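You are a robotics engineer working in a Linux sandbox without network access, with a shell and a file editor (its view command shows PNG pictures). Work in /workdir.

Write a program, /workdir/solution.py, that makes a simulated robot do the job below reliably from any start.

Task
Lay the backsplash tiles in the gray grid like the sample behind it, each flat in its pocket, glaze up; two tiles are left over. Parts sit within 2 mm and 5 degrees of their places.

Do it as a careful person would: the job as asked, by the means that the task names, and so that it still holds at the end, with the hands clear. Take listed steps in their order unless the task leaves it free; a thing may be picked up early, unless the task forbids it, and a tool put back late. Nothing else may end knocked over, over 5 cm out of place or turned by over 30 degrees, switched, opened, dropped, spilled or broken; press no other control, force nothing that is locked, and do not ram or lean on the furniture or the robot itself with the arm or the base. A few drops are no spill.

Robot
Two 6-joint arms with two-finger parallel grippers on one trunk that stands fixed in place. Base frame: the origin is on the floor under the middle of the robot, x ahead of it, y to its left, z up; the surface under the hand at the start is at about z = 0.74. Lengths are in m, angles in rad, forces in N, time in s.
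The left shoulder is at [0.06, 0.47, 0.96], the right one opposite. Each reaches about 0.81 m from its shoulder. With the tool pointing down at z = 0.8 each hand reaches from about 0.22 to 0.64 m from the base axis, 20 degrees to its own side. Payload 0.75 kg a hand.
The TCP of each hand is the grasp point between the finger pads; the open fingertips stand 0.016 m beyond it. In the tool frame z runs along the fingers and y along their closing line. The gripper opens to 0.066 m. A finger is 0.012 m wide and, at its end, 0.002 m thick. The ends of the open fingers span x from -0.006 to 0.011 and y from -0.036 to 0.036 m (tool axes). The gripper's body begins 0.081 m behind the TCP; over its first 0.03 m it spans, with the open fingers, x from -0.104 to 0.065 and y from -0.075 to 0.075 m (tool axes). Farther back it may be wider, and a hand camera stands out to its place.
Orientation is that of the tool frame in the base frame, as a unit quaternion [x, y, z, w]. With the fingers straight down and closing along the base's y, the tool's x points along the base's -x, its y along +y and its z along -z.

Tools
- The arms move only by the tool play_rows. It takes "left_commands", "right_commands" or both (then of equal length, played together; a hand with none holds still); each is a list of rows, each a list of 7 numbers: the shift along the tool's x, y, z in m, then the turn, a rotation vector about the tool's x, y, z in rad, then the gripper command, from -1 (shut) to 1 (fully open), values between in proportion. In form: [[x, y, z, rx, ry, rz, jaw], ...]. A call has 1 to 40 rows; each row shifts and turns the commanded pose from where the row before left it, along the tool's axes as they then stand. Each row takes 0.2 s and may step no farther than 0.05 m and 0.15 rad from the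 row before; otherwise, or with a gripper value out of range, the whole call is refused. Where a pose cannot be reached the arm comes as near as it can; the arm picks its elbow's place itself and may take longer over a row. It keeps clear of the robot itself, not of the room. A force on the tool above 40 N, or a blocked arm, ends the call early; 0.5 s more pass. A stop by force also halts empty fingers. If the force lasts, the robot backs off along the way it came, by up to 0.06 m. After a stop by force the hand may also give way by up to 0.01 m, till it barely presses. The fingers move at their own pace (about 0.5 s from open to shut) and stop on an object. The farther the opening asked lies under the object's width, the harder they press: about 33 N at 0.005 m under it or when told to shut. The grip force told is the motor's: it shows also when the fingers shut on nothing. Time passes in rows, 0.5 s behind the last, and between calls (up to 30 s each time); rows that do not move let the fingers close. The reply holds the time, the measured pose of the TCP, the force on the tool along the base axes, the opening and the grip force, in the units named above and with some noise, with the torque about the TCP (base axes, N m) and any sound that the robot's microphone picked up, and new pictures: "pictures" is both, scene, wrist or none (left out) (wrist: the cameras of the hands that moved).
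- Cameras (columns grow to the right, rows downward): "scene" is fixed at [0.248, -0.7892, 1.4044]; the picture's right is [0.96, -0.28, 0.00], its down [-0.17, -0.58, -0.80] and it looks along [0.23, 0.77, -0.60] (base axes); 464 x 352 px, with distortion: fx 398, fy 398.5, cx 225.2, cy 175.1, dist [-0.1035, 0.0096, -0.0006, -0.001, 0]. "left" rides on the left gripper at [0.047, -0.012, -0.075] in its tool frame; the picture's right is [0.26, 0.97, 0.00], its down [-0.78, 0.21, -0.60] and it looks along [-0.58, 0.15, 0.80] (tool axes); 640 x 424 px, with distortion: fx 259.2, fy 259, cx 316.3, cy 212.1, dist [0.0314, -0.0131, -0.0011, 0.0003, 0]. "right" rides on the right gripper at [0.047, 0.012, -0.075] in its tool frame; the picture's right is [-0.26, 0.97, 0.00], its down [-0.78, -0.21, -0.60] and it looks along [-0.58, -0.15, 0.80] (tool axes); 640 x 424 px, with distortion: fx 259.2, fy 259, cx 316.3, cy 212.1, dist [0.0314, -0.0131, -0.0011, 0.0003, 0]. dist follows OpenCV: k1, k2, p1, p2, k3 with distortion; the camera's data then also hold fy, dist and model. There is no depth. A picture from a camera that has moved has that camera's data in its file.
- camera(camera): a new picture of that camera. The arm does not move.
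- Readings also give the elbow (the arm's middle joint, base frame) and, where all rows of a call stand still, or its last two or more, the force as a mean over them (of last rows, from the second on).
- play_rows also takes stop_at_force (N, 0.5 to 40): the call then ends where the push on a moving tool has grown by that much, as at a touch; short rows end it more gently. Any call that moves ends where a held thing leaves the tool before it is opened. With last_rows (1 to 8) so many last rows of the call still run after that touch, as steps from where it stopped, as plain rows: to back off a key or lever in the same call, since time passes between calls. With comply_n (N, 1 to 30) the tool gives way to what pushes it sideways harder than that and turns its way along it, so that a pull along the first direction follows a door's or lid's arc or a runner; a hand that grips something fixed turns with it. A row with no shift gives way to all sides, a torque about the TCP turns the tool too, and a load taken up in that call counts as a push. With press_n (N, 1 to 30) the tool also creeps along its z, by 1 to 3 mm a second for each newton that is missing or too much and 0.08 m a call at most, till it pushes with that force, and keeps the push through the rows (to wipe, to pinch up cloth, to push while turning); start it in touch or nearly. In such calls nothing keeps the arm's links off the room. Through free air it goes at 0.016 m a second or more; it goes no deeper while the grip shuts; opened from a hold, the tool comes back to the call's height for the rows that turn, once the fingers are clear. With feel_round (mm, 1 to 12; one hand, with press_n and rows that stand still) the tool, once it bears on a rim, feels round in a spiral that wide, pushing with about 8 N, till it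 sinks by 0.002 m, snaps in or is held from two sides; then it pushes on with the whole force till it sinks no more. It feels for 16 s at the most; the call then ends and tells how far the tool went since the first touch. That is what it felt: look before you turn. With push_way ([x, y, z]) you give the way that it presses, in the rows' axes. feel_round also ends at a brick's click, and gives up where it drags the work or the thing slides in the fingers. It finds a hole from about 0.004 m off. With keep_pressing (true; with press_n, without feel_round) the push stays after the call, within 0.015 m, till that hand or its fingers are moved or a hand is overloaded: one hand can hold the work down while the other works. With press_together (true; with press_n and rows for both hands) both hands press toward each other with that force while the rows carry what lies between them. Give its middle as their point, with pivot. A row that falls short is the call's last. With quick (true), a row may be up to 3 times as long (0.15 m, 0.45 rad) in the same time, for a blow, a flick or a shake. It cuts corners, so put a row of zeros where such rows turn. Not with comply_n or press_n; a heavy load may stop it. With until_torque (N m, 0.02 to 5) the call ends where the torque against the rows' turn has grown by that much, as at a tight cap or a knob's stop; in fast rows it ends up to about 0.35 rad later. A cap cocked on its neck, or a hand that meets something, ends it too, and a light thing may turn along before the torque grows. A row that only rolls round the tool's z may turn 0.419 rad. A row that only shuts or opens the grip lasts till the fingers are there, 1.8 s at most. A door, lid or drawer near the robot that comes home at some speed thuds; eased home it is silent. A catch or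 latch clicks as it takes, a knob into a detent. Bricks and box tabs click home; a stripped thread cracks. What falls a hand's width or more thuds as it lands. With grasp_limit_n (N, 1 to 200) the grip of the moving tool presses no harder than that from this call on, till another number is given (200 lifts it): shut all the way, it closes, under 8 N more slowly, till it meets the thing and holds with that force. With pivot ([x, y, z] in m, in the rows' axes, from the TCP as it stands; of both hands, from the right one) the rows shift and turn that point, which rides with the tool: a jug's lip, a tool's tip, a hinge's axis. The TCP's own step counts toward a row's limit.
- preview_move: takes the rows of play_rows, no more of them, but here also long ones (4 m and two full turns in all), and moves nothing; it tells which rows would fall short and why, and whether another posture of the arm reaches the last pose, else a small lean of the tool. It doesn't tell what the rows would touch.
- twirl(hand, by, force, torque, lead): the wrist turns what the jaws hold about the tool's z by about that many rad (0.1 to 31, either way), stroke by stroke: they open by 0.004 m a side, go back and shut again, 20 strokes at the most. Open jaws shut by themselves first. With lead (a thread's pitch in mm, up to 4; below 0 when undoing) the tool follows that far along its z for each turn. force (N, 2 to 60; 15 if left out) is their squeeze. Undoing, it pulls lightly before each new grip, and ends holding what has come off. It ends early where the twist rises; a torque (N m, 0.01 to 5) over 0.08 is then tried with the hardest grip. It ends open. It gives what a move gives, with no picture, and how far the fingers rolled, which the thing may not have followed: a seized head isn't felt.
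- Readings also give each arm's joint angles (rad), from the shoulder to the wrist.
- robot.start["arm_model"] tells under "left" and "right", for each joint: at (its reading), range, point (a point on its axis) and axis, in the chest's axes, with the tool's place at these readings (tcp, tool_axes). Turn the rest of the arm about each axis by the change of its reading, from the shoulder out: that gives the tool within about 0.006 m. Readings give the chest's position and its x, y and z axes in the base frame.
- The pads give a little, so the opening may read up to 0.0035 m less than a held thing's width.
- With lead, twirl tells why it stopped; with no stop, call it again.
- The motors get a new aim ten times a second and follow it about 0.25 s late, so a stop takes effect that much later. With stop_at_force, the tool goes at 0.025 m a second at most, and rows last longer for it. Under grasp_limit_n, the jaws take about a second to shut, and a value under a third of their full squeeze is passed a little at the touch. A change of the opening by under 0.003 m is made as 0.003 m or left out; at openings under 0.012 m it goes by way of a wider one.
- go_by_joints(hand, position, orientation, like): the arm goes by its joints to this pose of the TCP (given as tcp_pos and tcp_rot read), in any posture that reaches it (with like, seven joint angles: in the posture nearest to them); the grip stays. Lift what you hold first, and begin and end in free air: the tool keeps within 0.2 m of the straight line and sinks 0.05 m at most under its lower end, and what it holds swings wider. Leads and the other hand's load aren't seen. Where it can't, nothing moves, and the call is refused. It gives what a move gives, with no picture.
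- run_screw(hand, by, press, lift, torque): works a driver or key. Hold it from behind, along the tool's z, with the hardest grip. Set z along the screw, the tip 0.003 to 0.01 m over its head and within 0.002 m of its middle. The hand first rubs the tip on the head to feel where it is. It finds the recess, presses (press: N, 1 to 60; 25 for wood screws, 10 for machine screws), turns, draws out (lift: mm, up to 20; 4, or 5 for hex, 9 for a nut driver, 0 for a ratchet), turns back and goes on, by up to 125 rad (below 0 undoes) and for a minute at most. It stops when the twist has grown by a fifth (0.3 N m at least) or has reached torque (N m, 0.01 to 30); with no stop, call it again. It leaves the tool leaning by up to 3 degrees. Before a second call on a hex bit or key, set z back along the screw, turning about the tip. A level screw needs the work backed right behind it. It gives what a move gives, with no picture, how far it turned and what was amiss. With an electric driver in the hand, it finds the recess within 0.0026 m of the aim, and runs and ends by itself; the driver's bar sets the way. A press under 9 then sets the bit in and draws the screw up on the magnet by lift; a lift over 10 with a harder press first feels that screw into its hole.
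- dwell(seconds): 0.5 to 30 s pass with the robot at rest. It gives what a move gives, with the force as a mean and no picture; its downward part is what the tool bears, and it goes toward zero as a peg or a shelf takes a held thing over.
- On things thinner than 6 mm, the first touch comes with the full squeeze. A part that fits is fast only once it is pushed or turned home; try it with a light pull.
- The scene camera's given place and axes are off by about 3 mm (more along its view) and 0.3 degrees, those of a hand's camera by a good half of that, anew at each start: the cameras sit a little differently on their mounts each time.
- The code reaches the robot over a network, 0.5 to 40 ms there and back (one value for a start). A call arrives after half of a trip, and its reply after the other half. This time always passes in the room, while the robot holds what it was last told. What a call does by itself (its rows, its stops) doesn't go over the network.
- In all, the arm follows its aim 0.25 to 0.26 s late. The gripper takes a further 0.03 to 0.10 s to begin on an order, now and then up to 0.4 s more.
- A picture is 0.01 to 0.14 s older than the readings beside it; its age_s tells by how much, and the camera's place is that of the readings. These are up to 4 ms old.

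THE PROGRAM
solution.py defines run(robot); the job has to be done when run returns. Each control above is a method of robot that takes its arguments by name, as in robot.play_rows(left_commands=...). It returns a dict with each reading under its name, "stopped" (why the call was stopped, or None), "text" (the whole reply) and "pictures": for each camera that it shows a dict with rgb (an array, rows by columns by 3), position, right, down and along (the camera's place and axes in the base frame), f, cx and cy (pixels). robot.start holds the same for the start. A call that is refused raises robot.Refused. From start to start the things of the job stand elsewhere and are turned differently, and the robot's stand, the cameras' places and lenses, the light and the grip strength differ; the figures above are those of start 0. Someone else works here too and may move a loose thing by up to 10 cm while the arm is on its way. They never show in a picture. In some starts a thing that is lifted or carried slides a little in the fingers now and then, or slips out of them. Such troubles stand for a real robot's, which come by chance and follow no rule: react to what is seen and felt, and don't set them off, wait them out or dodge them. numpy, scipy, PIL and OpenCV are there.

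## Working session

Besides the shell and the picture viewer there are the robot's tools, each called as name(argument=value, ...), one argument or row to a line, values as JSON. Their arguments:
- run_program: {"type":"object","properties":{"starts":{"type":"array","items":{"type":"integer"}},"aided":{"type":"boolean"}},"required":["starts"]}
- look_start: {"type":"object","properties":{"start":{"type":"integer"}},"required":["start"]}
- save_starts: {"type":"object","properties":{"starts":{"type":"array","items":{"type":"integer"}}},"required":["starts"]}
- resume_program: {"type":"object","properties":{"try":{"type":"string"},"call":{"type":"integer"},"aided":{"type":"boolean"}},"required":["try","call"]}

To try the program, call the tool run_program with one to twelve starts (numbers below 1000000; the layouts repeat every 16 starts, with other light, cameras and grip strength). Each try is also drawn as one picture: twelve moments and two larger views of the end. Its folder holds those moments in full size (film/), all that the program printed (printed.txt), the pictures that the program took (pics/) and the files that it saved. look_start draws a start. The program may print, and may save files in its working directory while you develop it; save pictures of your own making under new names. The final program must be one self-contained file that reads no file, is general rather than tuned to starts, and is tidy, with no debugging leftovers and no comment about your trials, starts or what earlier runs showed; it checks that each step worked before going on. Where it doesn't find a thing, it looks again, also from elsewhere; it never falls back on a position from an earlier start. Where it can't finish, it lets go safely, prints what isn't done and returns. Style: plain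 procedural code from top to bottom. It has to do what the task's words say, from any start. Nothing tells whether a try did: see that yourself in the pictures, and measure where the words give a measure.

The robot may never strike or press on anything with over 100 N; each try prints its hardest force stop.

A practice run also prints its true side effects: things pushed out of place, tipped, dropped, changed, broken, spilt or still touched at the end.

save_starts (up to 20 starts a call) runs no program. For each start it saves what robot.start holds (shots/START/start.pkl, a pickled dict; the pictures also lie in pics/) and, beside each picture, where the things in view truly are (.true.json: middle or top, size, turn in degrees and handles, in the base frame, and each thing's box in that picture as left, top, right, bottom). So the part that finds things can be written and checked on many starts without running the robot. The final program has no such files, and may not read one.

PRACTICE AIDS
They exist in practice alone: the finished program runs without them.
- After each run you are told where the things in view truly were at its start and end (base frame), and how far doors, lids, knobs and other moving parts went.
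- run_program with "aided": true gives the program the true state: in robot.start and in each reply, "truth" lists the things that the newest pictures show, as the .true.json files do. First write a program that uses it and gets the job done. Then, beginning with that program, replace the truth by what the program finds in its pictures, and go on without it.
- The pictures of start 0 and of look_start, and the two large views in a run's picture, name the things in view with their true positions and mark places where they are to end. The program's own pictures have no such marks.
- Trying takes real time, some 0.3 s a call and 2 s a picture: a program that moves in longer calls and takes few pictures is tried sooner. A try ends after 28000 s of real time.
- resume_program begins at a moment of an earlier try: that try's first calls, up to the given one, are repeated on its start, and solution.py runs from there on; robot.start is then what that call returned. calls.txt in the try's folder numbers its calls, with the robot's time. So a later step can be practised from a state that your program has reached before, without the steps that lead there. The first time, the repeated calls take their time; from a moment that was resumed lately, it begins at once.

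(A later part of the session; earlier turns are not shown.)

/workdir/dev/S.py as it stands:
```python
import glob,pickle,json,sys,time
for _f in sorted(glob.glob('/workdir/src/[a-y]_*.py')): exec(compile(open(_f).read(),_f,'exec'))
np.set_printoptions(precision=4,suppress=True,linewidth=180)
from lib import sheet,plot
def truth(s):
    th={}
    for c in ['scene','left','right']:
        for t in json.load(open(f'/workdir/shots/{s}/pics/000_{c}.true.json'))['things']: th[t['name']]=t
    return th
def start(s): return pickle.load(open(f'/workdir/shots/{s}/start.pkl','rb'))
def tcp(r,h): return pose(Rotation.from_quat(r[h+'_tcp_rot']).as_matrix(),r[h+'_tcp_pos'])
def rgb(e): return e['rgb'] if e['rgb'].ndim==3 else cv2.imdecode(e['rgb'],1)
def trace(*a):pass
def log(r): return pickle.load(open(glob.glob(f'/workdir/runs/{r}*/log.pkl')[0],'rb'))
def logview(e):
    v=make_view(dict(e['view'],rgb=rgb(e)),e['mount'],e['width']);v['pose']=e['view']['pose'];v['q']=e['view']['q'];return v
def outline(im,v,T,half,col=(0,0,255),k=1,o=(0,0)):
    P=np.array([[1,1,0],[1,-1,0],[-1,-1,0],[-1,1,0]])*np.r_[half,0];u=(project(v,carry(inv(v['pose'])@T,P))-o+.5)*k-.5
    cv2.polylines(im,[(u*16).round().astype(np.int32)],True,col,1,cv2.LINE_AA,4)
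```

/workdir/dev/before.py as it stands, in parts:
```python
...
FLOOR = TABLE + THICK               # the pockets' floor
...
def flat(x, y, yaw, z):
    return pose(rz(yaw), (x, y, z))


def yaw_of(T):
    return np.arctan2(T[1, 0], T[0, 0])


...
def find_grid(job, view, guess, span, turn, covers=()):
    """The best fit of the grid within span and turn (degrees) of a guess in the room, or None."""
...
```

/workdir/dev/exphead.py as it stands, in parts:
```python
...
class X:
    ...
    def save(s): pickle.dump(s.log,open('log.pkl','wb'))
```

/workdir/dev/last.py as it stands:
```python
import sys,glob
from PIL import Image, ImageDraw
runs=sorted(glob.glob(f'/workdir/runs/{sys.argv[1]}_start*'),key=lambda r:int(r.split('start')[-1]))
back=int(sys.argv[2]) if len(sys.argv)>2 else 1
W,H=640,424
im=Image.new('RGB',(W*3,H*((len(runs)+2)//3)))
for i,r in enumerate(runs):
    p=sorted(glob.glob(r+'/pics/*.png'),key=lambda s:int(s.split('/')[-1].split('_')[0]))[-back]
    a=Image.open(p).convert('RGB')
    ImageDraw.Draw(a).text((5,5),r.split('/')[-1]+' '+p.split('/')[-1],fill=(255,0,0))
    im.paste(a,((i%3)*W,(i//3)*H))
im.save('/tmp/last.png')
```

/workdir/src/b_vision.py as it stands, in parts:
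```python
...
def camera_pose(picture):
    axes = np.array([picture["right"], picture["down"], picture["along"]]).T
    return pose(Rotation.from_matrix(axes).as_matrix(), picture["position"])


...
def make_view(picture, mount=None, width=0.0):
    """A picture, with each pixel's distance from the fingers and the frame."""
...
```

View /tmp/x.png

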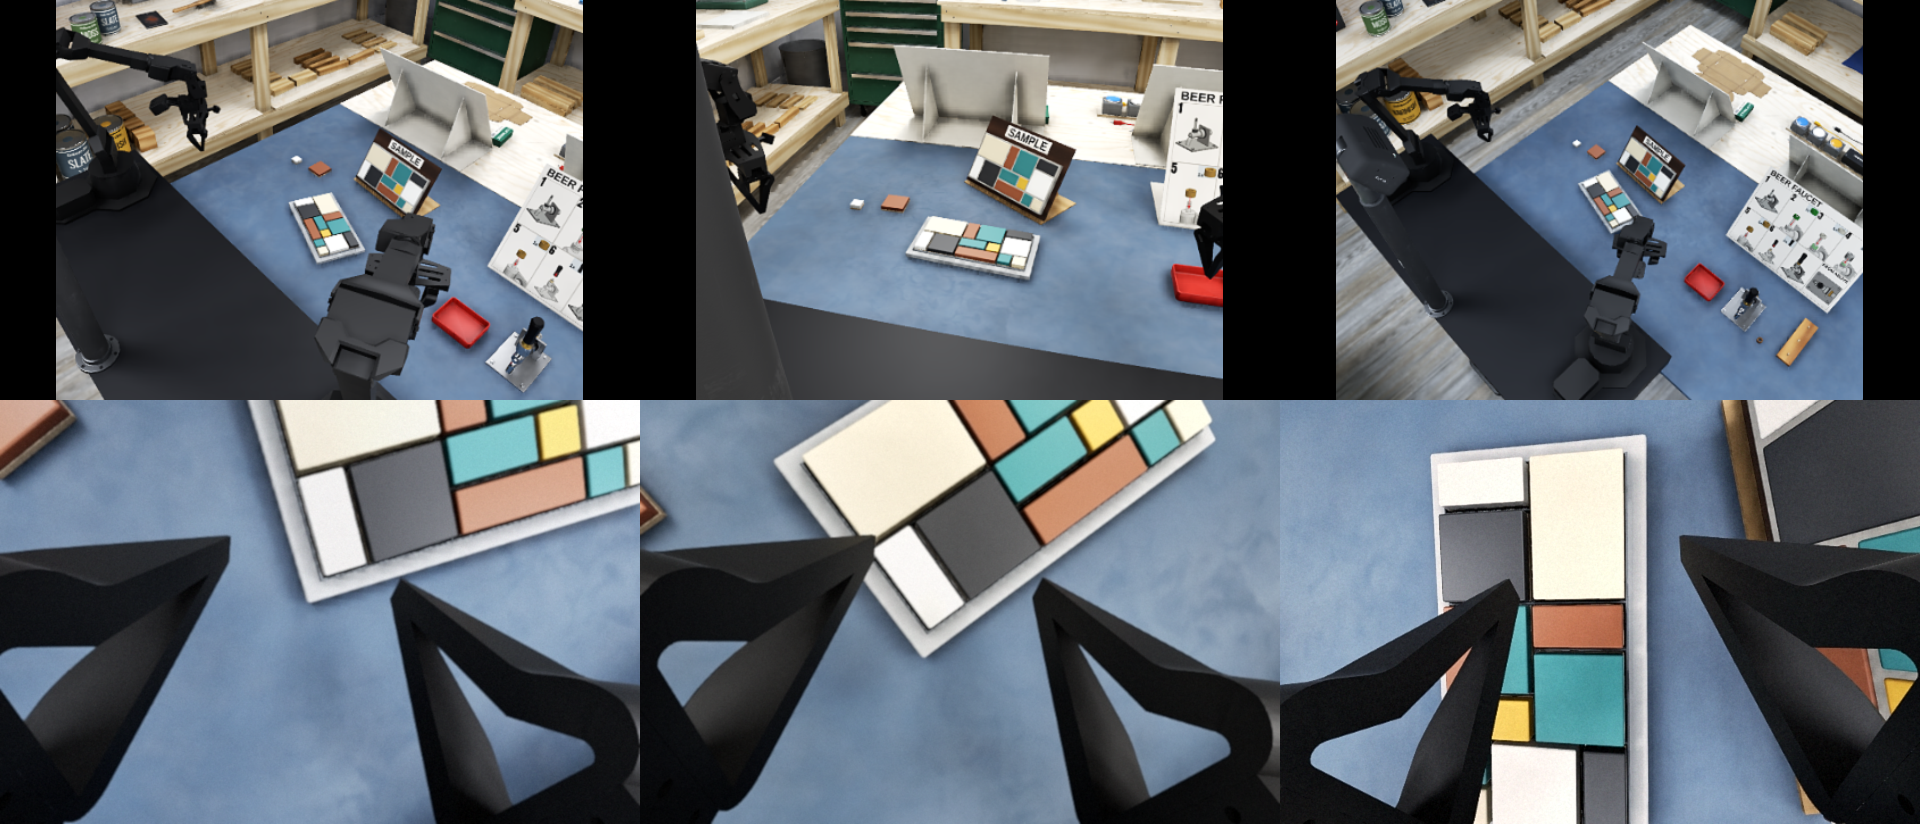

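run_program(
  starts=[136,137,138,139,140,141,142,143,144,145,146,147],
)

```text
start 136: the program ran to its end; ended at 1538 s after 859 calls; force stops 0; side effects: none; picture: runs/031_start136/film.png
truly, at the start (base frame, m): laying grid middle [0.539, -0.054, 0.748], turned -37.0 degrees; large cream tile middle [0.397, -0.25, 0.746], turned -23.0 degrees; short brown tile middle [0.368, 0.209, 0.746], turned -44.0 degrees; square teal tile middle [0.495, 0.129, 0.746], turned -89.0 degrees; short black tile middle [0.567, -0.345, 0.746], turned -34.0 degrees; square white tile middle [0.565, 0.139, 0.746], turned -87.0 degrees; short white tile middle [0.493, -0.403, 0.746], turned -18.0 degrees; square black tile middle [0.573, -0.247, 0.746], turned -91.0 degrees; short teal tile middle [0.497, 0.243, 0.746], turned -1.0 degrees; small yellow tile middle [0.432, 0.144, 0.746], turned -70.0 degrees; long brown tile middle [0.653, -0.284, 0.746], turned -74.0 degrees; small teal tile middle [0.419, -0.335, 0.746], turned -102.0 degrees; small cream tile middle [0.63, 0.281, 0.746], turned -101.0 degrees; small white tile middle [0.64, 0.225, 0.746], turned -90.0 degrees; square brown tile middle [0.665, 0.14, 0.746], turned -90.0 degrees
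truly, at the end (base frame, m): laying grid middle [0.515, -0.07, 0.748], turned -37.0 degrees; large cream tile middle [0.477, -0.005, 0.758], turned 143.0 degrees; short brown tile middle [0.521, -0.039, 0.758], turned -127.0 degrees; square teal tile middle [0.553, -0.064, 0.758], turned 143.0 degrees; short black tile middle [0.607, -0.087, 0.758], turned -37.0 degrees; square white tile middle [0.582, -0.121, 0.758], turned -127.0 degrees; short white tile middle [0.42, -0.033, 0.758], turned 53.0 degrees; square black tile middle [0.453, -0.058, 0.758], turned -127.0 degrees; short teal tile middle [0.506, -0.08, 0.758], turned -37.0 degrees; small yellow tile middle [0.539, -0.106, 0.758], turned -127.0 degrees; long brown tile middle [0.5, -0.112, 0.758], turned -37.0 degrees; small teal tile middle [0.545, -0.146, 0.758], turned -128.0 degrees; small cream tile middle [0.568, -0.162, 0.758], turned -127.0 degrees; scrap tray middle [0.52, -0.51, 0.751], turned -90.0 degrees; small white tile middle [0.64, 0.225, 0.746], turned -90.0 degrees
All 12 tiles are laid and were seen flat in their pockets.

start 137: the program ran to its end; ended at 1295 s after 757 calls; force stops 0; side effects: none; picture: runs/031_start137/film.png
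truly, at the start (base frame, m): laying grid middle [0.461, -0.065, 0.748], turned -99.0 degrees; large cream tile middle [0.445, -0.261, 0.746], turned 0.0 degrees; short brown tile middle [0.426, 0.292, 0.746], turned 33.0 degrees; square teal tile middle [0.418, 0.125, 0.746], turned -61.0 degrees; short black tile middle [0.567, -0.36, 0.746], turned -64.0 degrees; square white tile middle [0.512, 0.115, 0.746], turned -92.0 degrees; short white tile middle [0.484, -0.389, 0.746], turned -59.0 degrees; square black tile middle [0.56, -0.248, 0.746], turned -84.0 degrees; short teal tile middle [0.522, 0.211, 0.746], turned 2.0 degrees; small yellow tile middle [0.373, 0.212, 0.746], turned -78.0 degrees; long brown tile middle [0.639, -0.303, 0.746], turned -121.0 degrees; small teal tile middle [0.41, -0.353, 0.746], turned -78.0 degrees; small cream tile middle [0.582, 0.282, 0.746], turned -110.0 degrees; mosaic sample middle [0.714, -0.075, 0.817], turned -83.0 degrees; small white tile middle [0.59, 0.225, 0.746], turned -90.0 degrees
truly, at the end (base frame, m): laying grid middle [0.463, -0.065, 0.748], turned -99.0 degrees; large cream tile middle [0.502, 0.0, 0.758], turned -99.0 degrees; short brown tile middle [0.492, -0.056, 0.758], turned -9.0 degrees; square teal tile middle [0.487, -0.097, 0.758], turned -99.0 degrees; square white tile middle [0.45, -0.147, 0.758], turned 171.0 degrees; short white tile middle [0.45, 0.036, 0.758], turned -9.0 degrees; square black tile middle [0.443, -0.005, 0.758], turned -99.0 degrees; short teal tile middle [0.449, -0.062, 0.758], turned -99.0 degrees; long brown tile middle [0.419, -0.072, 0.758], turned -99.0 degrees; small cream tile middle [0.406, -0.155, 0.758], turned 170.0 degrees; scrap tray middle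 [0.47, -0.51, 0.751], turned -90.0 degrees; tap handle middle [0.473, -0.66, 0.876], turned -90.0 degrees; small white tile middle [0.59, 0.225, 0.746], turned -90.0 degrees; square brown tile middle [0.615, 0.14, 0.746], turned -90.0 degrees
All 12 tiles are laid and were seen flat in their pockets.

start 138: the program ran to its end; ended at 1417 s after 763 calls; force stops 0; side effects: none; picture: runs/031_start138/film.png
truly, at the start (base frame, m): laying grid middle [0.522, -0.036, 0.748], turned 2.0 degrees; large cream tile middle [0.453, -0.194, 0.746], turned 34.0 degrees; short brown tile middle [0.498, 0.309, 0.746], turned -10.0 degrees; square teal tile middle [0.457, 0.124, 0.746], turned -96.0 degrees; short black tile middle [0.586, -0.315, 0.746], turned 174.0 degrees; square white tile middle [0.583, 0.115, 0.746], turned -92.0 degrees; short white tile middle [0.408, -0.365, 0.746], turned 12.0 degrees; square black tile middle [0.634, -0.244, 0.746], turned -118.0 degrees; short teal tile middle [0.546, 0.178, 0.746], turned -8.0 degrees; small yellow tile middle [0.527, 0.231, 0.746], turned -71.0 degrees; long brown tile middle [0.705, -0.268, 0.746], turned -93.0 degrees; small teal tile middle [0.549, -0.209, 0.746], turned -81.0 degrees; small cream tile middle [0.575, 0.269, 0.746], turned -64.0 degrees; small white tile middle [0.64, 0.225, 0.746], turned -90.0 degrees; square brown tile middle [0.665, 0.14, 0.746], turned -90.0 degrees
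truly, at the end (base frame, m): laying grid middle [0.481, -0.04, 0.748], turned 14.0 degrees; large cream tile middle [0.406, -0.029, 0.758], turned -166.0 degrees; short brown tile middle [0.46, -0.016, 0.758], turned 104.0 degrees; square teal tile middle [0.502, -0.005, 0.758], turned -76.0 degrees; short black tile middle [0.552, 0.022, 0.758], turned -166.0 degrees; square white tile middle [0.563, -0.019, 0.758], turned -75.0 degrees; short white tile middle [0.392, -0.091, 0.758], turned 104.0 degrees; square black tile middle [0.434, -0.081, 0.758], turned -76.0 degrees; short teal tile middle [0.484, -0.053, 0.758], turned 14.0 degrees; small yellow tile middle [0.525, -0.043, 0.758], turned -76.0 degrees; long brown tile middle [0.505, -0.078, 0.758], turned -166.0 degrees; small teal tile middle [0.559, -0.064, 0.758], turned -76.0 degrees; small cream tile middle [0.586, -0.057, 0.758], turned -76.0 degrees; scrap tray middle [0.52, -0.51, 0.751], turned -90.0 degrees; small white tile middle [0.64, 0.225, 0.746], turned -90.0 degrees
All 12 tiles are laid and were seen flat in their pockets.

start 139: the program ran to its end; ended at 1124 s after 636 calls; force stops 0; side effects: none; picture: runs/031_start139/film.png
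truly, at the start (base frame, m): laying grid middle [0.449, -0.016, 0.748], turned -104.0 degrees; large cream tile middle [0.418, -0.205, 0.746], turned 5.0 degrees; short brown tile middle [0.448, 0.315, 0.746], turned 9.0 degrees; square teal tile middle [0.407, 0.18, 0.746], turned 41.0 degrees; short black tile middle [0.584, -0.246, 0.746], turned -101.0 degrees; square white tile middle [0.52, 0.185, 0.746], turned -70.0 degrees; short white tile middle [0.529, -0.338, 0.746], turned 26.0 degrees; square black tile middle [0.524, -0.203, 0.746], turned -89.0 degrees; short teal tile middle [0.514, 0.257, 0.746], turned -2.0 degrees; small yellow tile middle [0.344, 0.266, 0.746], turned 154.0 degrees; long brown tile middle [0.641, -0.248, 0.746], turned -87.0 degrees; small teal tile middle [0.336, -0.267, 0.746], turned -81.0 degrees; small cream tile middle [0.521, 0.346, 0.746], turned -62.0 degrees; small white tile middle [0.59, 0.275, 0.746], turned -90.0 degrees; square brown tile middle [0.615, 0.19, 0.746], turned -90.0 degrees; mosaic sample middle [0.712, -0.031, 0.817], turned -110.0 degrees
truly, at the end (base frame, m): laying grid middle [0.449, -0.016, 0.748], turned -103.0 degrees; large cream tile middle [0.493, 0.046, 0.758], turned -103.0 degrees; short brown tile middle [0.479, -0.008, 0.758], turned -13.0 degrees; square teal tile middle [0.47, -0.05, 0.758], turned -13.0 degrees; short black tile middle [0.472, -0.107, 0.758], turned -103.0 degrees; square white tile middle [0.43, -0.098, 0.758], turned -103.0 degrees; short white tile middle [0.444, 0.087, 0.758], turned -13.0 degrees; square black tile middle [0.434, 0.045, 0.758], turned -103.0 degrees; short teal tile middle [0.435, -0.012, 0.758], turned 77.0 degrees; small yellow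 tile middle [0.427, -0.053, 0.758], turned 77.0 degrees; long brown tile middle [0.405, -0.019, 0.758], turned -103.0 degrees; small teal tile middle [0.392, -0.075, 0.758], turned -13.0 degrees; small cream tile middle [0.386, -0.101, 0.758], turned -102.0 degrees; scrap tray middle [0.47, -0.46, 0.751], turned -90.0 degrees; small white tile middle [0.59, 0.275, 0.746], turned -90.0 degrees; square brown tile middle [0.615, 0.19, 0.746], turned -90.0 degrees
All 12 tiles are laid and were seen flat in their pockets.

start 140: the program ran to its end; ended at 1518 s after 803 calls; force stops 0; side effects: none; picture: runs/031_start140/film.png
truly, at the start (base frame, m): laying grid middle [0.501, -0.008, 0.748], turned -88.0 degrees; large cream tile middle [0.488, -0.192, 0.746], turned 1.0 degrees; short brown tile middle [0.51, 0.186, 0.746], turned 27.0 degrees; square teal tile middle [0.424, 0.184, 0.746], turned -64.0 degrees; short black tile middle [0.566, -0.314, 0.746], turned -110.0 degrees; square white tile middle [0.631, 0.108, 0.746], turned -112.0 degrees; short white tile middle [0.418, -0.327, 0.746], turned 12.0 degrees; square black tile middle [0.575, -0.203, 0.746], turned -81.0 degrees; short teal tile middle [0.559, 0.255, 0.746], turned 155.0 degrees; small yellow tile middle [0.435, 0.25, 0.746], turned -82.0 degrees; long brown tile middle [0.652, -0.319, 0.746], turned -80.0 degrees; small teal tile middle [0.458, -0.265, 0.746], turned 179.0 degrees; small cream tile middle [0.612, 0.328, 0.746], turned -165.0 degrees; small white tile middle [0.64, 0.275, 0.746], turned -90.0 degrees; square brown tile middle [0.665, 0.19, 0.746], turned -90.0 degrees
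truly, at the end (base frame, m): laying grid middle [0.503, -0.004, 0.748], turned -88.0 degrees; large cream tile middle [0.529, 0.067, 0.758], turned -88.0 degrees; short brown tile middle [0.53, 0.011, 0.758], turned 2.0 degrees; square teal tile middle [0.531, -0.031, 0.758], turned -88.0 degrees; short black tile middle [0.548, -0.087, 0.758], turned -88.0 degrees; square white tile middle [0.505, -0.088, 0.758], turned -88.0 degrees; short white tile middle [0.471, 0.093, 0.758], turned 2.0 degrees; square black tile middle [0.473, 0.051, 0.758], turned -87.0 degrees; short teal tile middle [0.489, -0.004, 0.758], turned 92.0 degrees; small yellow tile middle [0.49, -0.046, 0.758], turned -88.0 degrees; long brown tile middle [0.461, -0.019, 0.758], turned -88.0 degrees; small teal tile middle [0.463, -0.075, 0.758], turned -179.0 degrees; small cream tile middle [0.464, -0.104, 0.758], turned -178.0 degrees; scrap tray middle [0.52, -0.46, 0.751], turned -90.0 degrees; tap handle middle [0.523, -0.61, 0.876], turned -90.0 degrees; faucet bonnet middle [0.523, -0.61, 0.817], turned -90.0 degrees
All 12 tiles are laid and were seen flat in their pockets.

start 141: the program ran to its end; ended at 1244 s after 701 calls; force stops 0; side effects: none; picture: runs/031_start141/film.png
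truly, at the start (base frame, m): laying grid middle [0.454, 0.038, 0.748], turned -112.0 degrees; large cream tile middle [0.442, -0.157, 0.746], turned 0.0 degrees; short brown tile middle [0.453, 0.401, 0.746], turned -106.0 degrees; square teal tile middle [0.443, 0.24, 0.746], turned -99.0 degrees; short black tile middle [0.598, -0.152, 0.746], turned -105.0 degrees; square white tile middle [0.538, 0.224, 0.746], turned -98.0 degrees; short white tile middle [0.514, -0.222, 0.746], turned 161.0 degrees; square black tile middle [0.534, -0.151, 0.746], turned -98.0 degrees; short teal tile middle [0.531, 0.297, 0.746], turned -2.0 degrees; small yellow tile middle [0.352, 0.217, 0.746], turned -74.0 degrees; long brown tile middle [0.646, -0.263, 0.746], turned -121.0 degrees; small teal tile middle [0.436, -0.25, 0.746], turned -93.0 degrees; small cream tile middle [0.528, 0.384, 0.746], turned -110.0 degrees; small white tile middle [0.59, 0.325, 0.746], turned -90.0 degrees; square brown tile middle [0.615, 0.24, 0.746], turned -90.0 degrees; mosaic sample middle [0.718, 0.009, 0.817], turned -95.0 degrees
truly, at the end (base frame, m): laying grid middle [0.456, 0.037, 0.748], turned -111.0 degrees; large cream tile middle [0.508, 0.092, 0.758], turned -111.0 degrees; short brown tile middle [0.487, 0.041, 0.758], turned 158.0 degrees; square teal tile middle [0.472, 0.001, 0.758], turned -112.0 degrees; short black tile middle [0.465, -0.056, 0.758], turned -111.0 degrees; square white tile middle [0.425, -0.041, 0.758], turned -112.0 degrees; short white tile middle [0.466, 0.139, 0.758], turned 159.0 degrees; square black tile middle [0.45, 0.1, 0.758], turned -111.0 degrees; short teal tile middle [0.443, 0.043, 0.758], turned 69.0 degrees; small yellow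 tile middle [0.427, 0.004, 0.758], turned -21.0 degrees; long brown tile middle [0.411, 0.039, 0.758], turned -111.0 degrees; small teal tile middle [0.392, -0.012, 0.758], turned -113.0 degrees; small cream tile middle [0.381, -0.039, 0.758], turned 159.0 degrees; scrap tray middle [0.47, -0.41, 0.751], turned -90.0 degrees; tap handle middle [0.473, -0.56, 0.876], turned -90.0 degrees; faucet bonnet middle [0.473, -0.56, 0.817], turned -90.0 degrees
All 12 tiles are laid and were seen flat in their pockets.

start 142: the program ran to its end; ended at 2170 s after 1159 calls; force stops 0; side effects: none; picture: runs/031_start142/film.png
truly, at the start (base frame, m): laying grid middle [0.578, -0.006, 0.748], turned -81.0 degrees; large cream tile middle [0.515, -0.199, 0.746], turned -20.0 degrees; short brown tile middle [0.421, 0.196, 0.746], turned 2.0 degrees; square teal tile middle [0.436, 0.065, 0.746], turned 172.0 degrees; short black tile middle [0.615, -0.327, 0.746], turned -97.0 degrees; square white tile middle [0.628, 0.184, 0.746], turned -81.0 degrees; short white tile middle [0.452, -0.282, 0.746], turned 65.0 degrees; square black tile middle [0.621, -0.202, 0.746], turned -114.0 degrees; short teal tile middle [0.55, 0.191, 0.746], turned -12.0 degrees; small yellow tile middle [0.567, 0.28, 0.746], turned -92.0 degrees; long brown tile middle [0.695, -0.259, 0.746], turned -78.0 degrees; small teal tile middle [0.417, -0.206, 0.746], turned -119.0 degrees; small cream tile middle [0.517, 0.297, 0.746], turned -80.0 degrees; small white tile middle [0.69, 0.275, 0.746], turned -90.0 degrees; square brown tile middle [0.715, 0.19, 0.746], turned -90.0 degrees
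truly, at the end (base frame, m): laying grid middle [0.561, -0.024, 0.748], turned -79.0 degrees; large cream tile middle [0.575, 0.05, 0.758], turned -79.0 degrees; short brown tile middle [0.585, -0.005, 0.758], turned -169.0 degrees; square teal tile middle [0.593, -0.046, 0.758], turned 101.0 degrees; short black tile middle [0.617, -0.099, 0.758], turned -79.0 degrees; square white tile middle [0.577, -0.107, 0.758], turned -79.0 degrees; short white tile middle [0.515, 0.067, 0.758], turned -169.0 degrees; square black tile middle [0.523, 0.026, 0.758], turned -78.0 degrees; short teal tile middle [0.547, -0.026, 0.758], turned -79.0 degrees; small yellow tile middle [0.554, -0.067, 0.758], turned -79.0 degrees; long brown tile middle [0.522, -0.046, 0.758], turned -79.0 degrees; small teal tile middle [0.533, -0.1, 0.758], turned -79.0 degrees; small cream tile middle [0.537, -0.128, 0.758], turned -79.0 degrees; scrap tray middle [0.57, -0.46, 0.751], turned -90.0 degrees
The left arm was stopped: stopped in row 17 (left hand): the held thing left the tool; the commanded pose is now the measured one
The right arm was stopped: stopped in row 6 (right hand): the held thing left the tool; the commanded pose is now the measured one
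All 12 tiles are laid and were seen flat in their pockets.

start 143: the program ran to its end; ended at 1514 s after 900 calls; force stops 0; side effects: none; picture: runs/031_start143/film.png
truly, at the start (base frame, m): laying grid middle [0.53, 0.001, 0.748], turned -93.0 degrees; large cream tile middle [0.332, -0.09, 0.746], turned -24.0 degrees; short brown tile middle [0.343, 0.255, 0.746], turned 29.0 degrees; square teal tile middle [0.392, 0.065, 0.746], turned -116.0 degrees; short black tile middle [0.432, -0.188, 0.746], turned -102.0 degrees; square white tile middle [0.432, 0.187, 0.746], turned -81.0 degrees; short white tile middle [0.356, -0.34, 0.746], turned -131.0 degrees; square black tile middle [0.508, -0.179, 0.746], turned 109.0 degrees; short teal tile middle [0.537, 0.194, 0.746], turned 20.0 degrees; small yellow tile middle [0.337, 0.195, 0.746], turned -75.0 degrees; long brown tile middle [0.575, -0.209, 0.746], turned -94.0 degrees; small teal tile middle [0.455, -0.26, 0.746], turned 153.0 degrees; small cream tile middle [0.501, 0.336, 0.746], turned 86.0 degrees; small white tile middle [0.59, 0.275, 0.746], turned -90.0 degrees; square brown tile middle [0.615, 0.19, 0.746], turned -90.0 degrees
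truly, at the end (base frame, m): laying grid middle [0.517, 0.012, 0.748], turned -91.0 degrees; large cream tile middle [0.548, 0.081, 0.758], turned -91.0 degrees; short brown tile middle [0.545, 0.025, 0.758], turned 179.0 degrees; square teal tile middle [0.545, -0.016, 0.758], turned -91.0 degrees; short black tile middle [0.557, -0.074, 0.758], turned -91.0 degrees; square white tile middle [0.516, -0.072, 0.758], turned -92.0 degrees; short white tile middle [0.491, 0.11, 0.758], turned -1.0 degrees; square black tile middle [0.49, 0.069, 0.758], turned 179.0 degrees; short teal tile middle [0.504, 0.012, 0.758], turned -92.0 degrees; small yellow tile middle [0.502, -0.03, 0.758], turned -1.0 degrees; long brown tile middle [0.475, -0.002, 0.758], turned -91.0 degrees; small teal tile middle [0.474, -0.057, 0.758], turned 178.0 degrees; small cream tile middle [0.473, -0.085, 0.758], turned -2.0 degrees; scrap tray middle [0.47, -0.46, 0.751], turned -90.0 degrees; small white tile middle [0.59, 0.275, 0.746], turned -90.0 degrees; square brown tile middle [0.615, 0.19, 0.746], turned -90.0 degrees
The right arm was stopped: stopped in row 10 (right hand): the held thing left the tool; the commanded pose is now the measured one
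The right arm was stopped: stopped in row 11 (right hand): the held thing left the tool; the commanded pose is now the measured one
All 12 tiles are laid and were seen flat in their pockets.

start 144: the program ran to its end; ended at 1380 s after 838 calls; force stops 0; side effects: none; picture: runs/031_start144/film.png
truly, at the start (base frame, m): laying grid middle [0.535, -0.06, 0.748], turned -90.0 degrees; large cream tile middle [0.461, -0.255, 0.746], turned 2.0 degrees; short brown tile middle [0.405, 0.201, 0.746], turned -18.0 degrees; square teal tile middle [0.383, 0.1, 0.746], turned -63.0 degrees; short black tile middle [0.627, -0.363, 0.746], turned -90.0 degrees; square white tile middle [0.572, 0.128, 0.746], turned -100.0 degrees; short white tile middle [0.396, -0.326, 0.746], turned 19.0 degrees; square black tile middle [0.599, -0.252, 0.746], turned -78.0 degrees; short teal tile middle [0.476, 0.127, 0.746], turned 11.0 degrees; small yellow tile middle [0.485, 0.236, 0.746], turned -119.0 degrees; long brown tile middle [0.727, -0.336, 0.746], turned -74.0 degrees; small teal tile middle [0.544, -0.316, 0.746], turned -55.0 degrees; small cream tile middle [0.541, 0.266, 0.746], turned -72.0 degrees; small white tile middle [0.64, 0.225, 0.746], turned -90.0 degrees; square brown tile middle [0.665, 0.14, 0.746], turned -90.0 degrees; mosaic sample middle [0.692, -0.07, 0.817], turned -87.0 degrees
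truly, at the end (base frame, m): laying grid middle [0.475, -0.054, 0.748], turned -77.0 degrees; large cream tile middle [0.487, 0.02, 0.758], turned -77.0 degrees; short brown tile middle [0.499, -0.034, 0.758], turned 13.0 degrees; square teal tile middle [0.508, -0.075, 0.758], turned -77.0 degrees; short black tile middle [0.535, -0.127, 0.758], turned -76.0 degrees; square white tile middle [0.495, -0.136, 0.758], turned -77.0 degrees; short white tile middle [0.425, 0.034, 0.758], turned 13.0 degrees; square black tile middle [0.435, -0.007, 0.758], turned -77.0 degrees; short teal tile middle [0.462, -0.057, 0.758], turned -77.0 degrees; small yellow tile middle [0.471, -0.099, 0.758], turned -167.0 degrees; long brown tile middle [0.437, -0.078, 0.758], turned -77.0 degrees; small teal tile middle [0.45, -0.132, 0.758], turned -77.0 degrees; small cream tile middle [0.456, -0.159, 0.758], turned -167.0 degrees; scrap tray middle [0.52, -0.51, 0.751], turned -90.0 degrees; small white tile middle [0.64, 0.225, 0.746], turned -90.0 degrees
All 12 tiles are laid and were seen flat in their pockets.

start 145: the program ran to its end; ended at 1354 s after 755 calls; force stops 0; side effects: none; picture: runs/031_start145/film.png
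truly, at the start (base frame, m): laying grid middle [0.499, 0.029, 0.748], turned -94.0 degrees; large cream tile middle [0.457, -0.157, 0.746], turned -8.0 degrees; short brown tile middle [0.407, 0.393, 0.746], turned -29.0 degrees; square teal tile middle [0.349, 0.178, 0.746], turned 174.0 degrees; short black tile middle [0.583, -0.249, 0.746], turned -120.0 degrees; square white tile middle [0.52, 0.209, 0.746], turned -98.0 degrees; short white tile middle [0.356, -0.166, 0.746], turned -11.0 degrees; square black tile middle [0.55, -0.15, 0.746], turned -95.0 degrees; short teal tile middle [0.437, 0.248, 0.746], turned 29.0 degrees; small yellow tile middle [0.505, 0.275, 0.746], turned 67.0 degrees; long brown tile middle [0.669, -0.225, 0.746], turned -63.0 degrees; small teal tile middle [0.408, -0.248, 0.746], turned -69.0 degrees; small cream tile middle [0.643, 0.3, 0.746], turned -89.0 degrees
truly, at the end (base frame, m): laying grid middle [0.499, 0.031, 0.748], turned -93.0 degrees; large cream tile middle [0.531, 0.099, 0.758], turned -93.0 degrees; short brown tile middle [0.527, 0.043, 0.758], turned 177.0 degrees; square teal tile middle [0.525, 0.002, 0.758], turned 87.0 degrees; short black tile middle [0.536, -0.056, 0.758], turned -93.0 degrees; square white tile middle [0.495, -0.054, 0.758], turned 177.0 degrees; short white tile middle [0.477, 0.13, 0.758], turned -3.0 degrees; square black tile middle [0.474, 0.088, 0.758], turned -93.0 degrees; short teal tile middle [0.486, 0.032, 0.758], turned 87.0 degrees; small yellow tile middle [0.482, -0.01, 0.758], turned -4.0 degrees; long brown tile middle [0.456, 0.019, 0.758], turned 87.0 degrees; small teal tile middle [0.454, -0.037, 0.758], turned -94.0 degrees; small cream tile middle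 [0.451, -0.064, 0.758], turned -93.0 degrees; scrap tray middle [0.47, -0.41, 0.751], turned -90.0 degrees; tap handle middle [0.473, -0.56, 0.876], turned -90.0 degrees; faucet bonnet middle [0.473, -0.56, 0.817], turned -90.0 degrees
All 12 tiles are laid and were seen flat in their pockets.

start 146: the program ran to its end; ended at 1548 s after 828 calls; force stops 0; side effects: none; picture: runs/031_start146/film.png
truly, at the start (base frame, m): laying grid middle [0.471, -0.069, 0.748], turned -20.0 degrees; large cream tile middle [0.376, -0.229, 0.746], turned 12.0 degrees; short brown tile middle [0.569, 0.305, 0.746], turned -19.0 degrees; square teal tile middle [0.402, 0.154, 0.746], turned -93.0 degrees; short black tile middle [0.567, -0.292, 0.746], turned -66.0 degrees; square white tile middle [0.523, 0.127, 0.746], turned -84.0 degrees; short white tile middle [0.4, -0.388, 0.746], turned 122.0 degrees; square black tile middle [0.485, -0.226, 0.746], turned -89.0 degrees; short teal tile middle [0.533, 0.208, 0.746], turned 1.0 degrees; small yellow tile middle [0.402, 0.085, 0.746], turned -106.0 degrees; long brown tile middle [0.623, -0.355, 0.746], turned -80.0 degrees; small teal tile middle [0.388, -0.307, 0.746], turned -60.0 degrees; small cream tile middle [0.488, 0.278, 0.746], turned -87.0 degrees; small white tile middle [0.59, 0.225, 0.746], turned -90.0 degrees; square brown tile middle [0.615, 0.14, 0.746], turned -90.0 degrees; mosaic sample middle [0.719, -0.15, 0.817], turned -85.0 degrees
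truly, at the end (base frame, m): laying grid middle [0.472, -0.072, 0.748], turned -19.0 degrees; large cream tile middle [0.415, -0.021, 0.758], turned -19.0 degrees; short brown tile middle [0.467, -0.04, 0.758], turned -109.0 degrees; square teal tile middle [0.507, -0.054, 0.758], turned -109.0 degrees; short black tile middle [0.565, -0.06, 0.758], turned -19.0 degrees; square white tile middle [0.551, -0.1, 0.758], turned -109.0 degrees; short white tile middle [0.37, -0.066, 0.758], turned -109.0 degrees; square black tile middle [0.409, -0.08, 0.758], turned -109.0 degrees; short teal tile middle [0.467, -0.085, 0.758], turned 161.0 degrees; small yellow tile middle [0.506, -0.099, 0.758], turned -109.0 degrees; long brown tile middle [0.471, -0.116, 0.758], turned 161.0 degrees; small teal tile middle [0.524, -0.134, 0.758], turned -22.0 degrees; small cream tile middle [0.551, -0.144, 0.758], turned 161.0 degrees; scrap tray middle [0.47, -0.51, 0.751], turned -90.0 degrees; tap handle middle [0.473, -0.66, 0.876], turned -90.0 degrees; faucet bonnet middle [0.473, -0.66, 0.817], turned -90.0 degrees
All 12 tiles are laid and were seen flat in their pockets.

start 147: the program ran to its end; ended at 1167 s after 679 calls; force stops 0; side effects: none; picture: runs/031_start147/film.png
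truly, at the start (base frame, m): laying grid middle [0.443, -0.105, 0.748], turned -96.0 degrees; large cream tile middle [0.441, -0.289, 0.746], turned -10.0 degrees; short brown tile middle [0.446, 0.244, 0.746], turned -50.0 degrees; square teal tile middle [0.438, 0.087, 0.746], turned -57.0 degrees; short black tile middle [0.541, -0.292, 0.746], turned -83.0 degrees; square white tile middle [0.585, 0.002, 0.746], turned -123.0 degrees; short white tile middle [0.525, -0.408, 0.746], turned -146.0 degrees; square black tile middle [0.632, -0.302, 0.746], turned 173.0 degrees; short teal tile middle [0.532, 0.109, 0.746], turned 14.0 degrees; small yellow tile middle [0.344, 0.169, 0.746], turned 3.0 degrees; long brown tile middle [0.599, -0.414, 0.746], turned -104.0 degrees; small teal tile middle [0.343, -0.29, 0.746], turned -52.0 degrees; small cream tile middle [0.505, 0.22, 0.746], turned -91.0 degrees; small white tile middle [0.59, 0.175, 0.746], turned -90.0 degrees; square brown tile middle [0.615, 0.09, 0.746], turned -90.0 degrees; mosaic sample middle [0.715, -0.093, 0.817], turned -88.0 degrees
truly, at the end (base frame, m): laying grid middle [0.443, -0.104, 0.748], turned -96.0 degrees; large cream tile middle [0.478, -0.038, 0.758], turned -96.0 degrees; short brown tile middle [0.472, -0.092, 0.758], turned 174.0 degrees; square teal tile middle [0.467, -0.135, 0.758], turned -96.0 degrees; short black tile middle [0.477, -0.192, 0.758], turned -96.0 degrees; square white tile middle [0.434, -0.187, 0.758], turned -96.0 degrees; short white tile middle [0.424, -0.004, 0.758], turned 174.0 degrees; square black tile middle [0.42, -0.046, 0.758], turned 174.0 degrees; short teal tile middle [0.429, -0.103, 0.758], turned -96.0 degrees; small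 yellow tile middle [0.424, -0.145, 0.758], turned -5.0 degrees; long brown tile middle [0.399, -0.114, 0.758], turned -96.0 degrees; small teal tile middle [0.394, -0.169, 0.758], turned -5.0 degrees; small cream tile middle [0.391, -0.197, 0.758], turned -96.0 degrees; scrap tray middle [0.47, -0.56, 0.751], turned -90.0 degrees; tap handle middle [0.473, -0.71, 0.876], turned -90.0 degrees; small white tile middle [0.59, 0.175, 0.746], turned -90.0 degrees
All 12 tiles are laid and were seen flat in their pockets.
```

```bash
cd /workdir/dev && cat > t41.py <<'E'
from S import *
from PIL import Image
d=glob.glob(f'/workdir/runs/{sys.argv[1]}')[0]+'/pics/'
job=dict(tiles=[])
names=sorted([p.split('/')[-1][:-4] for p in glob.glob(d+'*.png') if 'scene' not in p],key=lambda s:int(s.split('_')[0]))
for n in names:
    k=int(n.split('_')[0])
    if k>int(sys.argv[2]): break
    j=json.load(open(d+n+'.json')); j['rgb']=np.array(Image.open(d+n+'.png').convert('RGB'))
    v=make_view(j); v['pose']=camera_pose(j)
    try: f=find_grid(job,v,flat(float(sys.argv[3]),float(sys.argv[4]),-np.pi/2,FLOOR),0.12,30)
    except Exception as e: f=None
    if not f: print(n,None,np.round(j['position'],3)); continue
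    G=v['pose']@f['pose']
    print(n,G[:3,3],round(np.degrees(yaw_of(G)),1),f['count'],np.round(j['position'],3))
E
python t41.py 031_start144 200 0.51 -0.06; python last.py 031 1
```

```text
000_left None [0.318 0.195 1.075]
000_right None [ 0.279 -0.124  1.123]
001_right None [ 0.279 -0.124  1.123]
002_left None [0.318 0.195 1.075]
012_right [ 0.5384 -0.0642  0.7394] -87.0 478 [ 0.552 -0.108  0.957]
016_right [ 0.5457 -0.0561  0.7525] -86.3 353 [ 0.452 -0.06   0.998]
020_right [ 0.5466 -0.0569  0.7513] -86.4 458 [ 0.551 -0.104  1.026]
024_right [ 0.5291 -0.0336  0.7598] -82.9 456 [ 0.43  -0.069  0.973]
028_right None [ 0.481 -0.078  0.999]
034_right None [ 0.575 -0.296  1.008]
037_right [ 0.5293 -0.0601  0.7423] -85.1 138 [ 0.462 -0.249  1.026]
041_right [ 0.5108 -0.0727  0.7179] -85.2 281 [ 0.52  -0.416  1.022]
045_right None [ 0.588 -0.412  0.976]
052_left [ 0.5342 -0.0552  0.7425] -89.8 372 [0.531 0.034 0.967]
056_left None [0.415 0.007 0.995]
060_left [ 0.5376 -0.0542  0.7467] -89.2 300 [0.5   0.065 1.022]
064_left [ 0.5373 -0.0596  0.7498] -89.5 478 [ 0.443 -0.03   0.973]
067_left [ 0.5399 -0.0576  0.7503] -89.3 414 [0.418 0.064 0.985]
073_left [ 0.5319 -0.0601  0.7427] -90.0 417 [0.581 0.291 1.005]
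077_left None [0.47  0.241 1.023]
081_left None [0.528 0.412 1.024]
084_left [ 0.5293 -0.0646  0.7466] -90.3 123 [0.599 0.407 0.975]
089_left None [0.544 0.057 0.999]
094_left None [ 0.491 -0.013  0.88 ]
112_left [ 0.5025 -0.0439  0.7433] -77.8 425 [0.538 0.014 0.958]
117_left None [0.464 0.314 0.89 ]
119_left None [0.477 0.246 0.864]
128_left None [0.354 0.044 0.889]
144_right [ 0.4742 -0.0317  0.7608] -70.7 303 [ 0.398 -0.006  0.896]
146_right None [0.339 0.038 0.867]
157_right None [ 0.494 -0.088  0.881]
160_right None [ 0.465 -0.093  0.884]
165_right None [ 0.465 -0.092  0.87 ]
176_right [ 0.4577 -0.0366  0.7551] -70.0 497 [ 0.432 -0.11   0.909]
179_right [ 0.4733 -0.0511  0.7493] -72.4 421 [ 0.512 -0.093  0.909]
186_left [ 0.4707 -0.0556  0.7452] -77.7 535 [ 0.464 -0.039  0.899]
191_left None [0.52  0.191 0.89 ]
193_left None [0.473 0.136 0.865]
```

View /tmp/last.png

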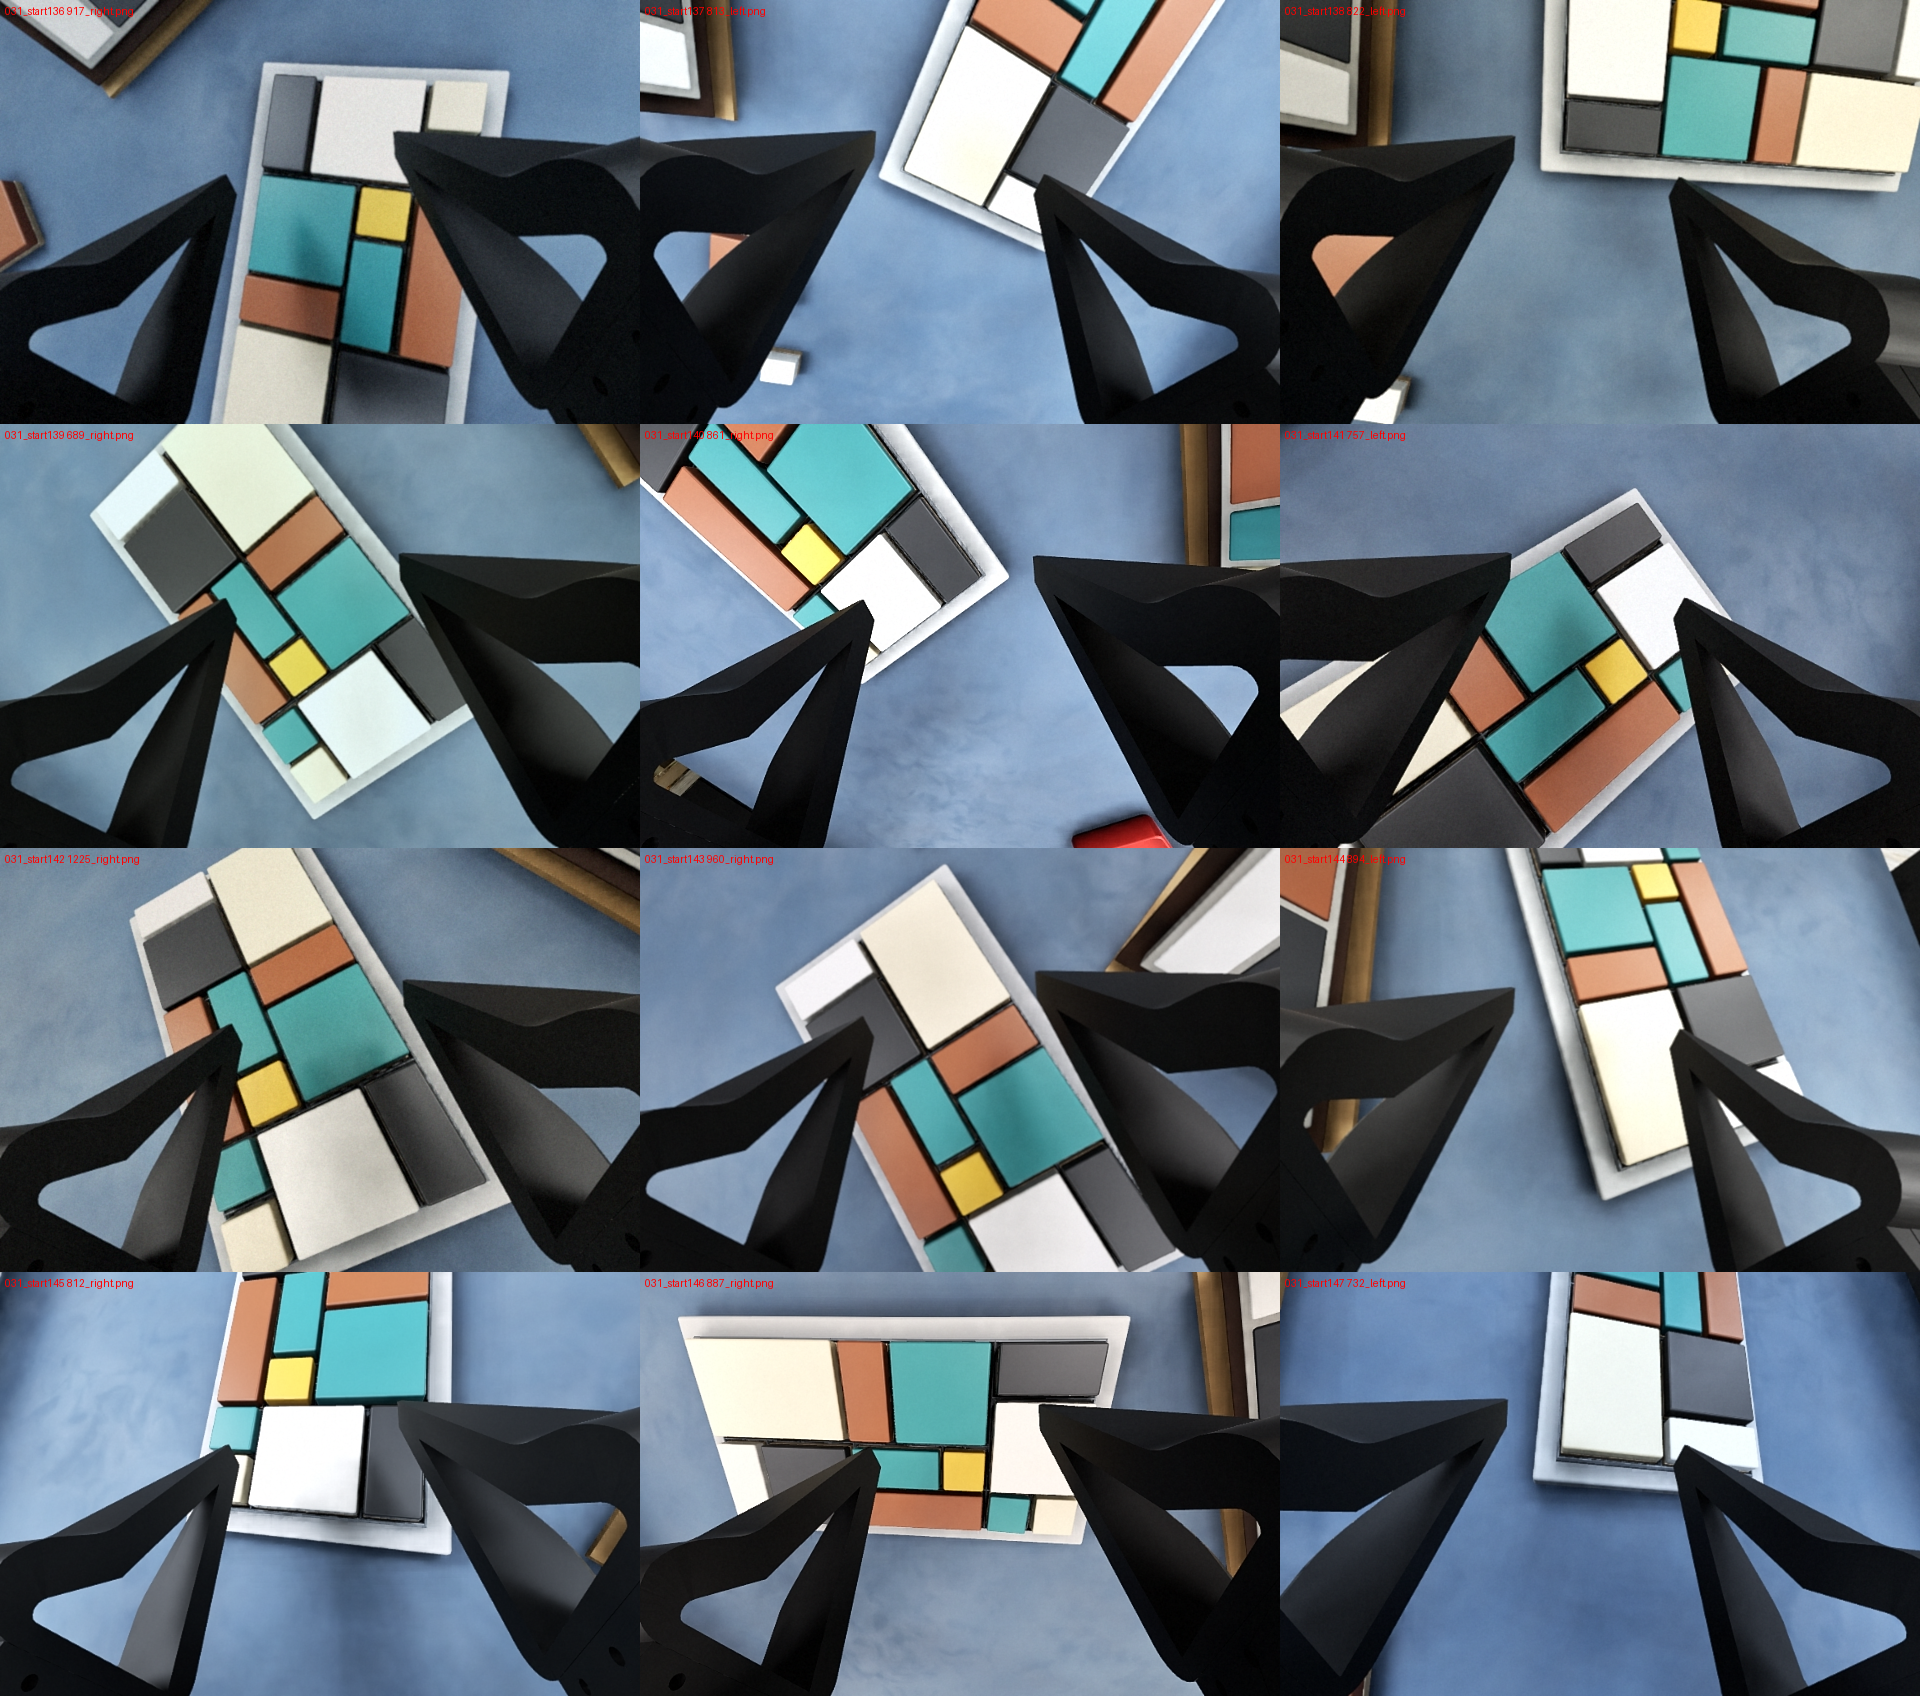

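```bash
cd /workdir && cat > dev/last2.py <<'E'
import sys,glob,json
import numpy as np,cv2
from PIL import Image, ImageDraw
runs=sorted(glob.glob(f'/workdir/runs/{sys.argv[1]}_start*'),key=lambda r:int(r.split('start')[-1]))
W,H=480,360
im=Image.new('RGB',(W*4,H*((len(runs)+3)//4)))
for i,r in enumerate(runs):
    a=Image.open(sorted(glob.glob(r+'/film/*.png'))[-1]).convert('RGB')
    j=json.load(open(r+'/pics/000_scene.json')); w,h=Image.open(r+'/pics/000_scene.png').size
    d=np.array([0.5,-0.03,0.76])-j['position']; z=d@j['along']
    s=min(640/w,400/h)
    cx=(j['cx']+j['f']*(d@j['right'])/z)*s+(640-w*s)/2; cy=(j['cy']+j['f']*(d@j['down'])/z)*s+(400-h*s)/2
    k=j['f']*s*0.21/z
    c=a.crop((int(cx-k),int(cy-.75*k),int(cx+k),int(cy+.75*k))).resize((W,H),Image.LANCZOS)
    ImageDraw.Draw(c).text((5,5),r.split('/')[-1],fill=(255,0,0))
    im.paste(c,((i%4)*W,(i//4)*H))
im.save('/tmp/last2.png')
E
python dev/last2.py 031
python - <<'E'
import glob
from PIL import Image
ps=sorted(glob.glob('runs/031_start137/pics/*.png'),key=lambda s:int(s.split('/')[-1].split('_')[0]))[-7:-1]
im=Image.new('RGB',(1920,848))
for i,p in enumerate(ps): im.paste(Image.open(p).convert('RGB'),(640*(i%3),424*(i//3)))
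im.resize((1440,636)).save('/tmp/x.png')
E
```

```text
(no output)
```

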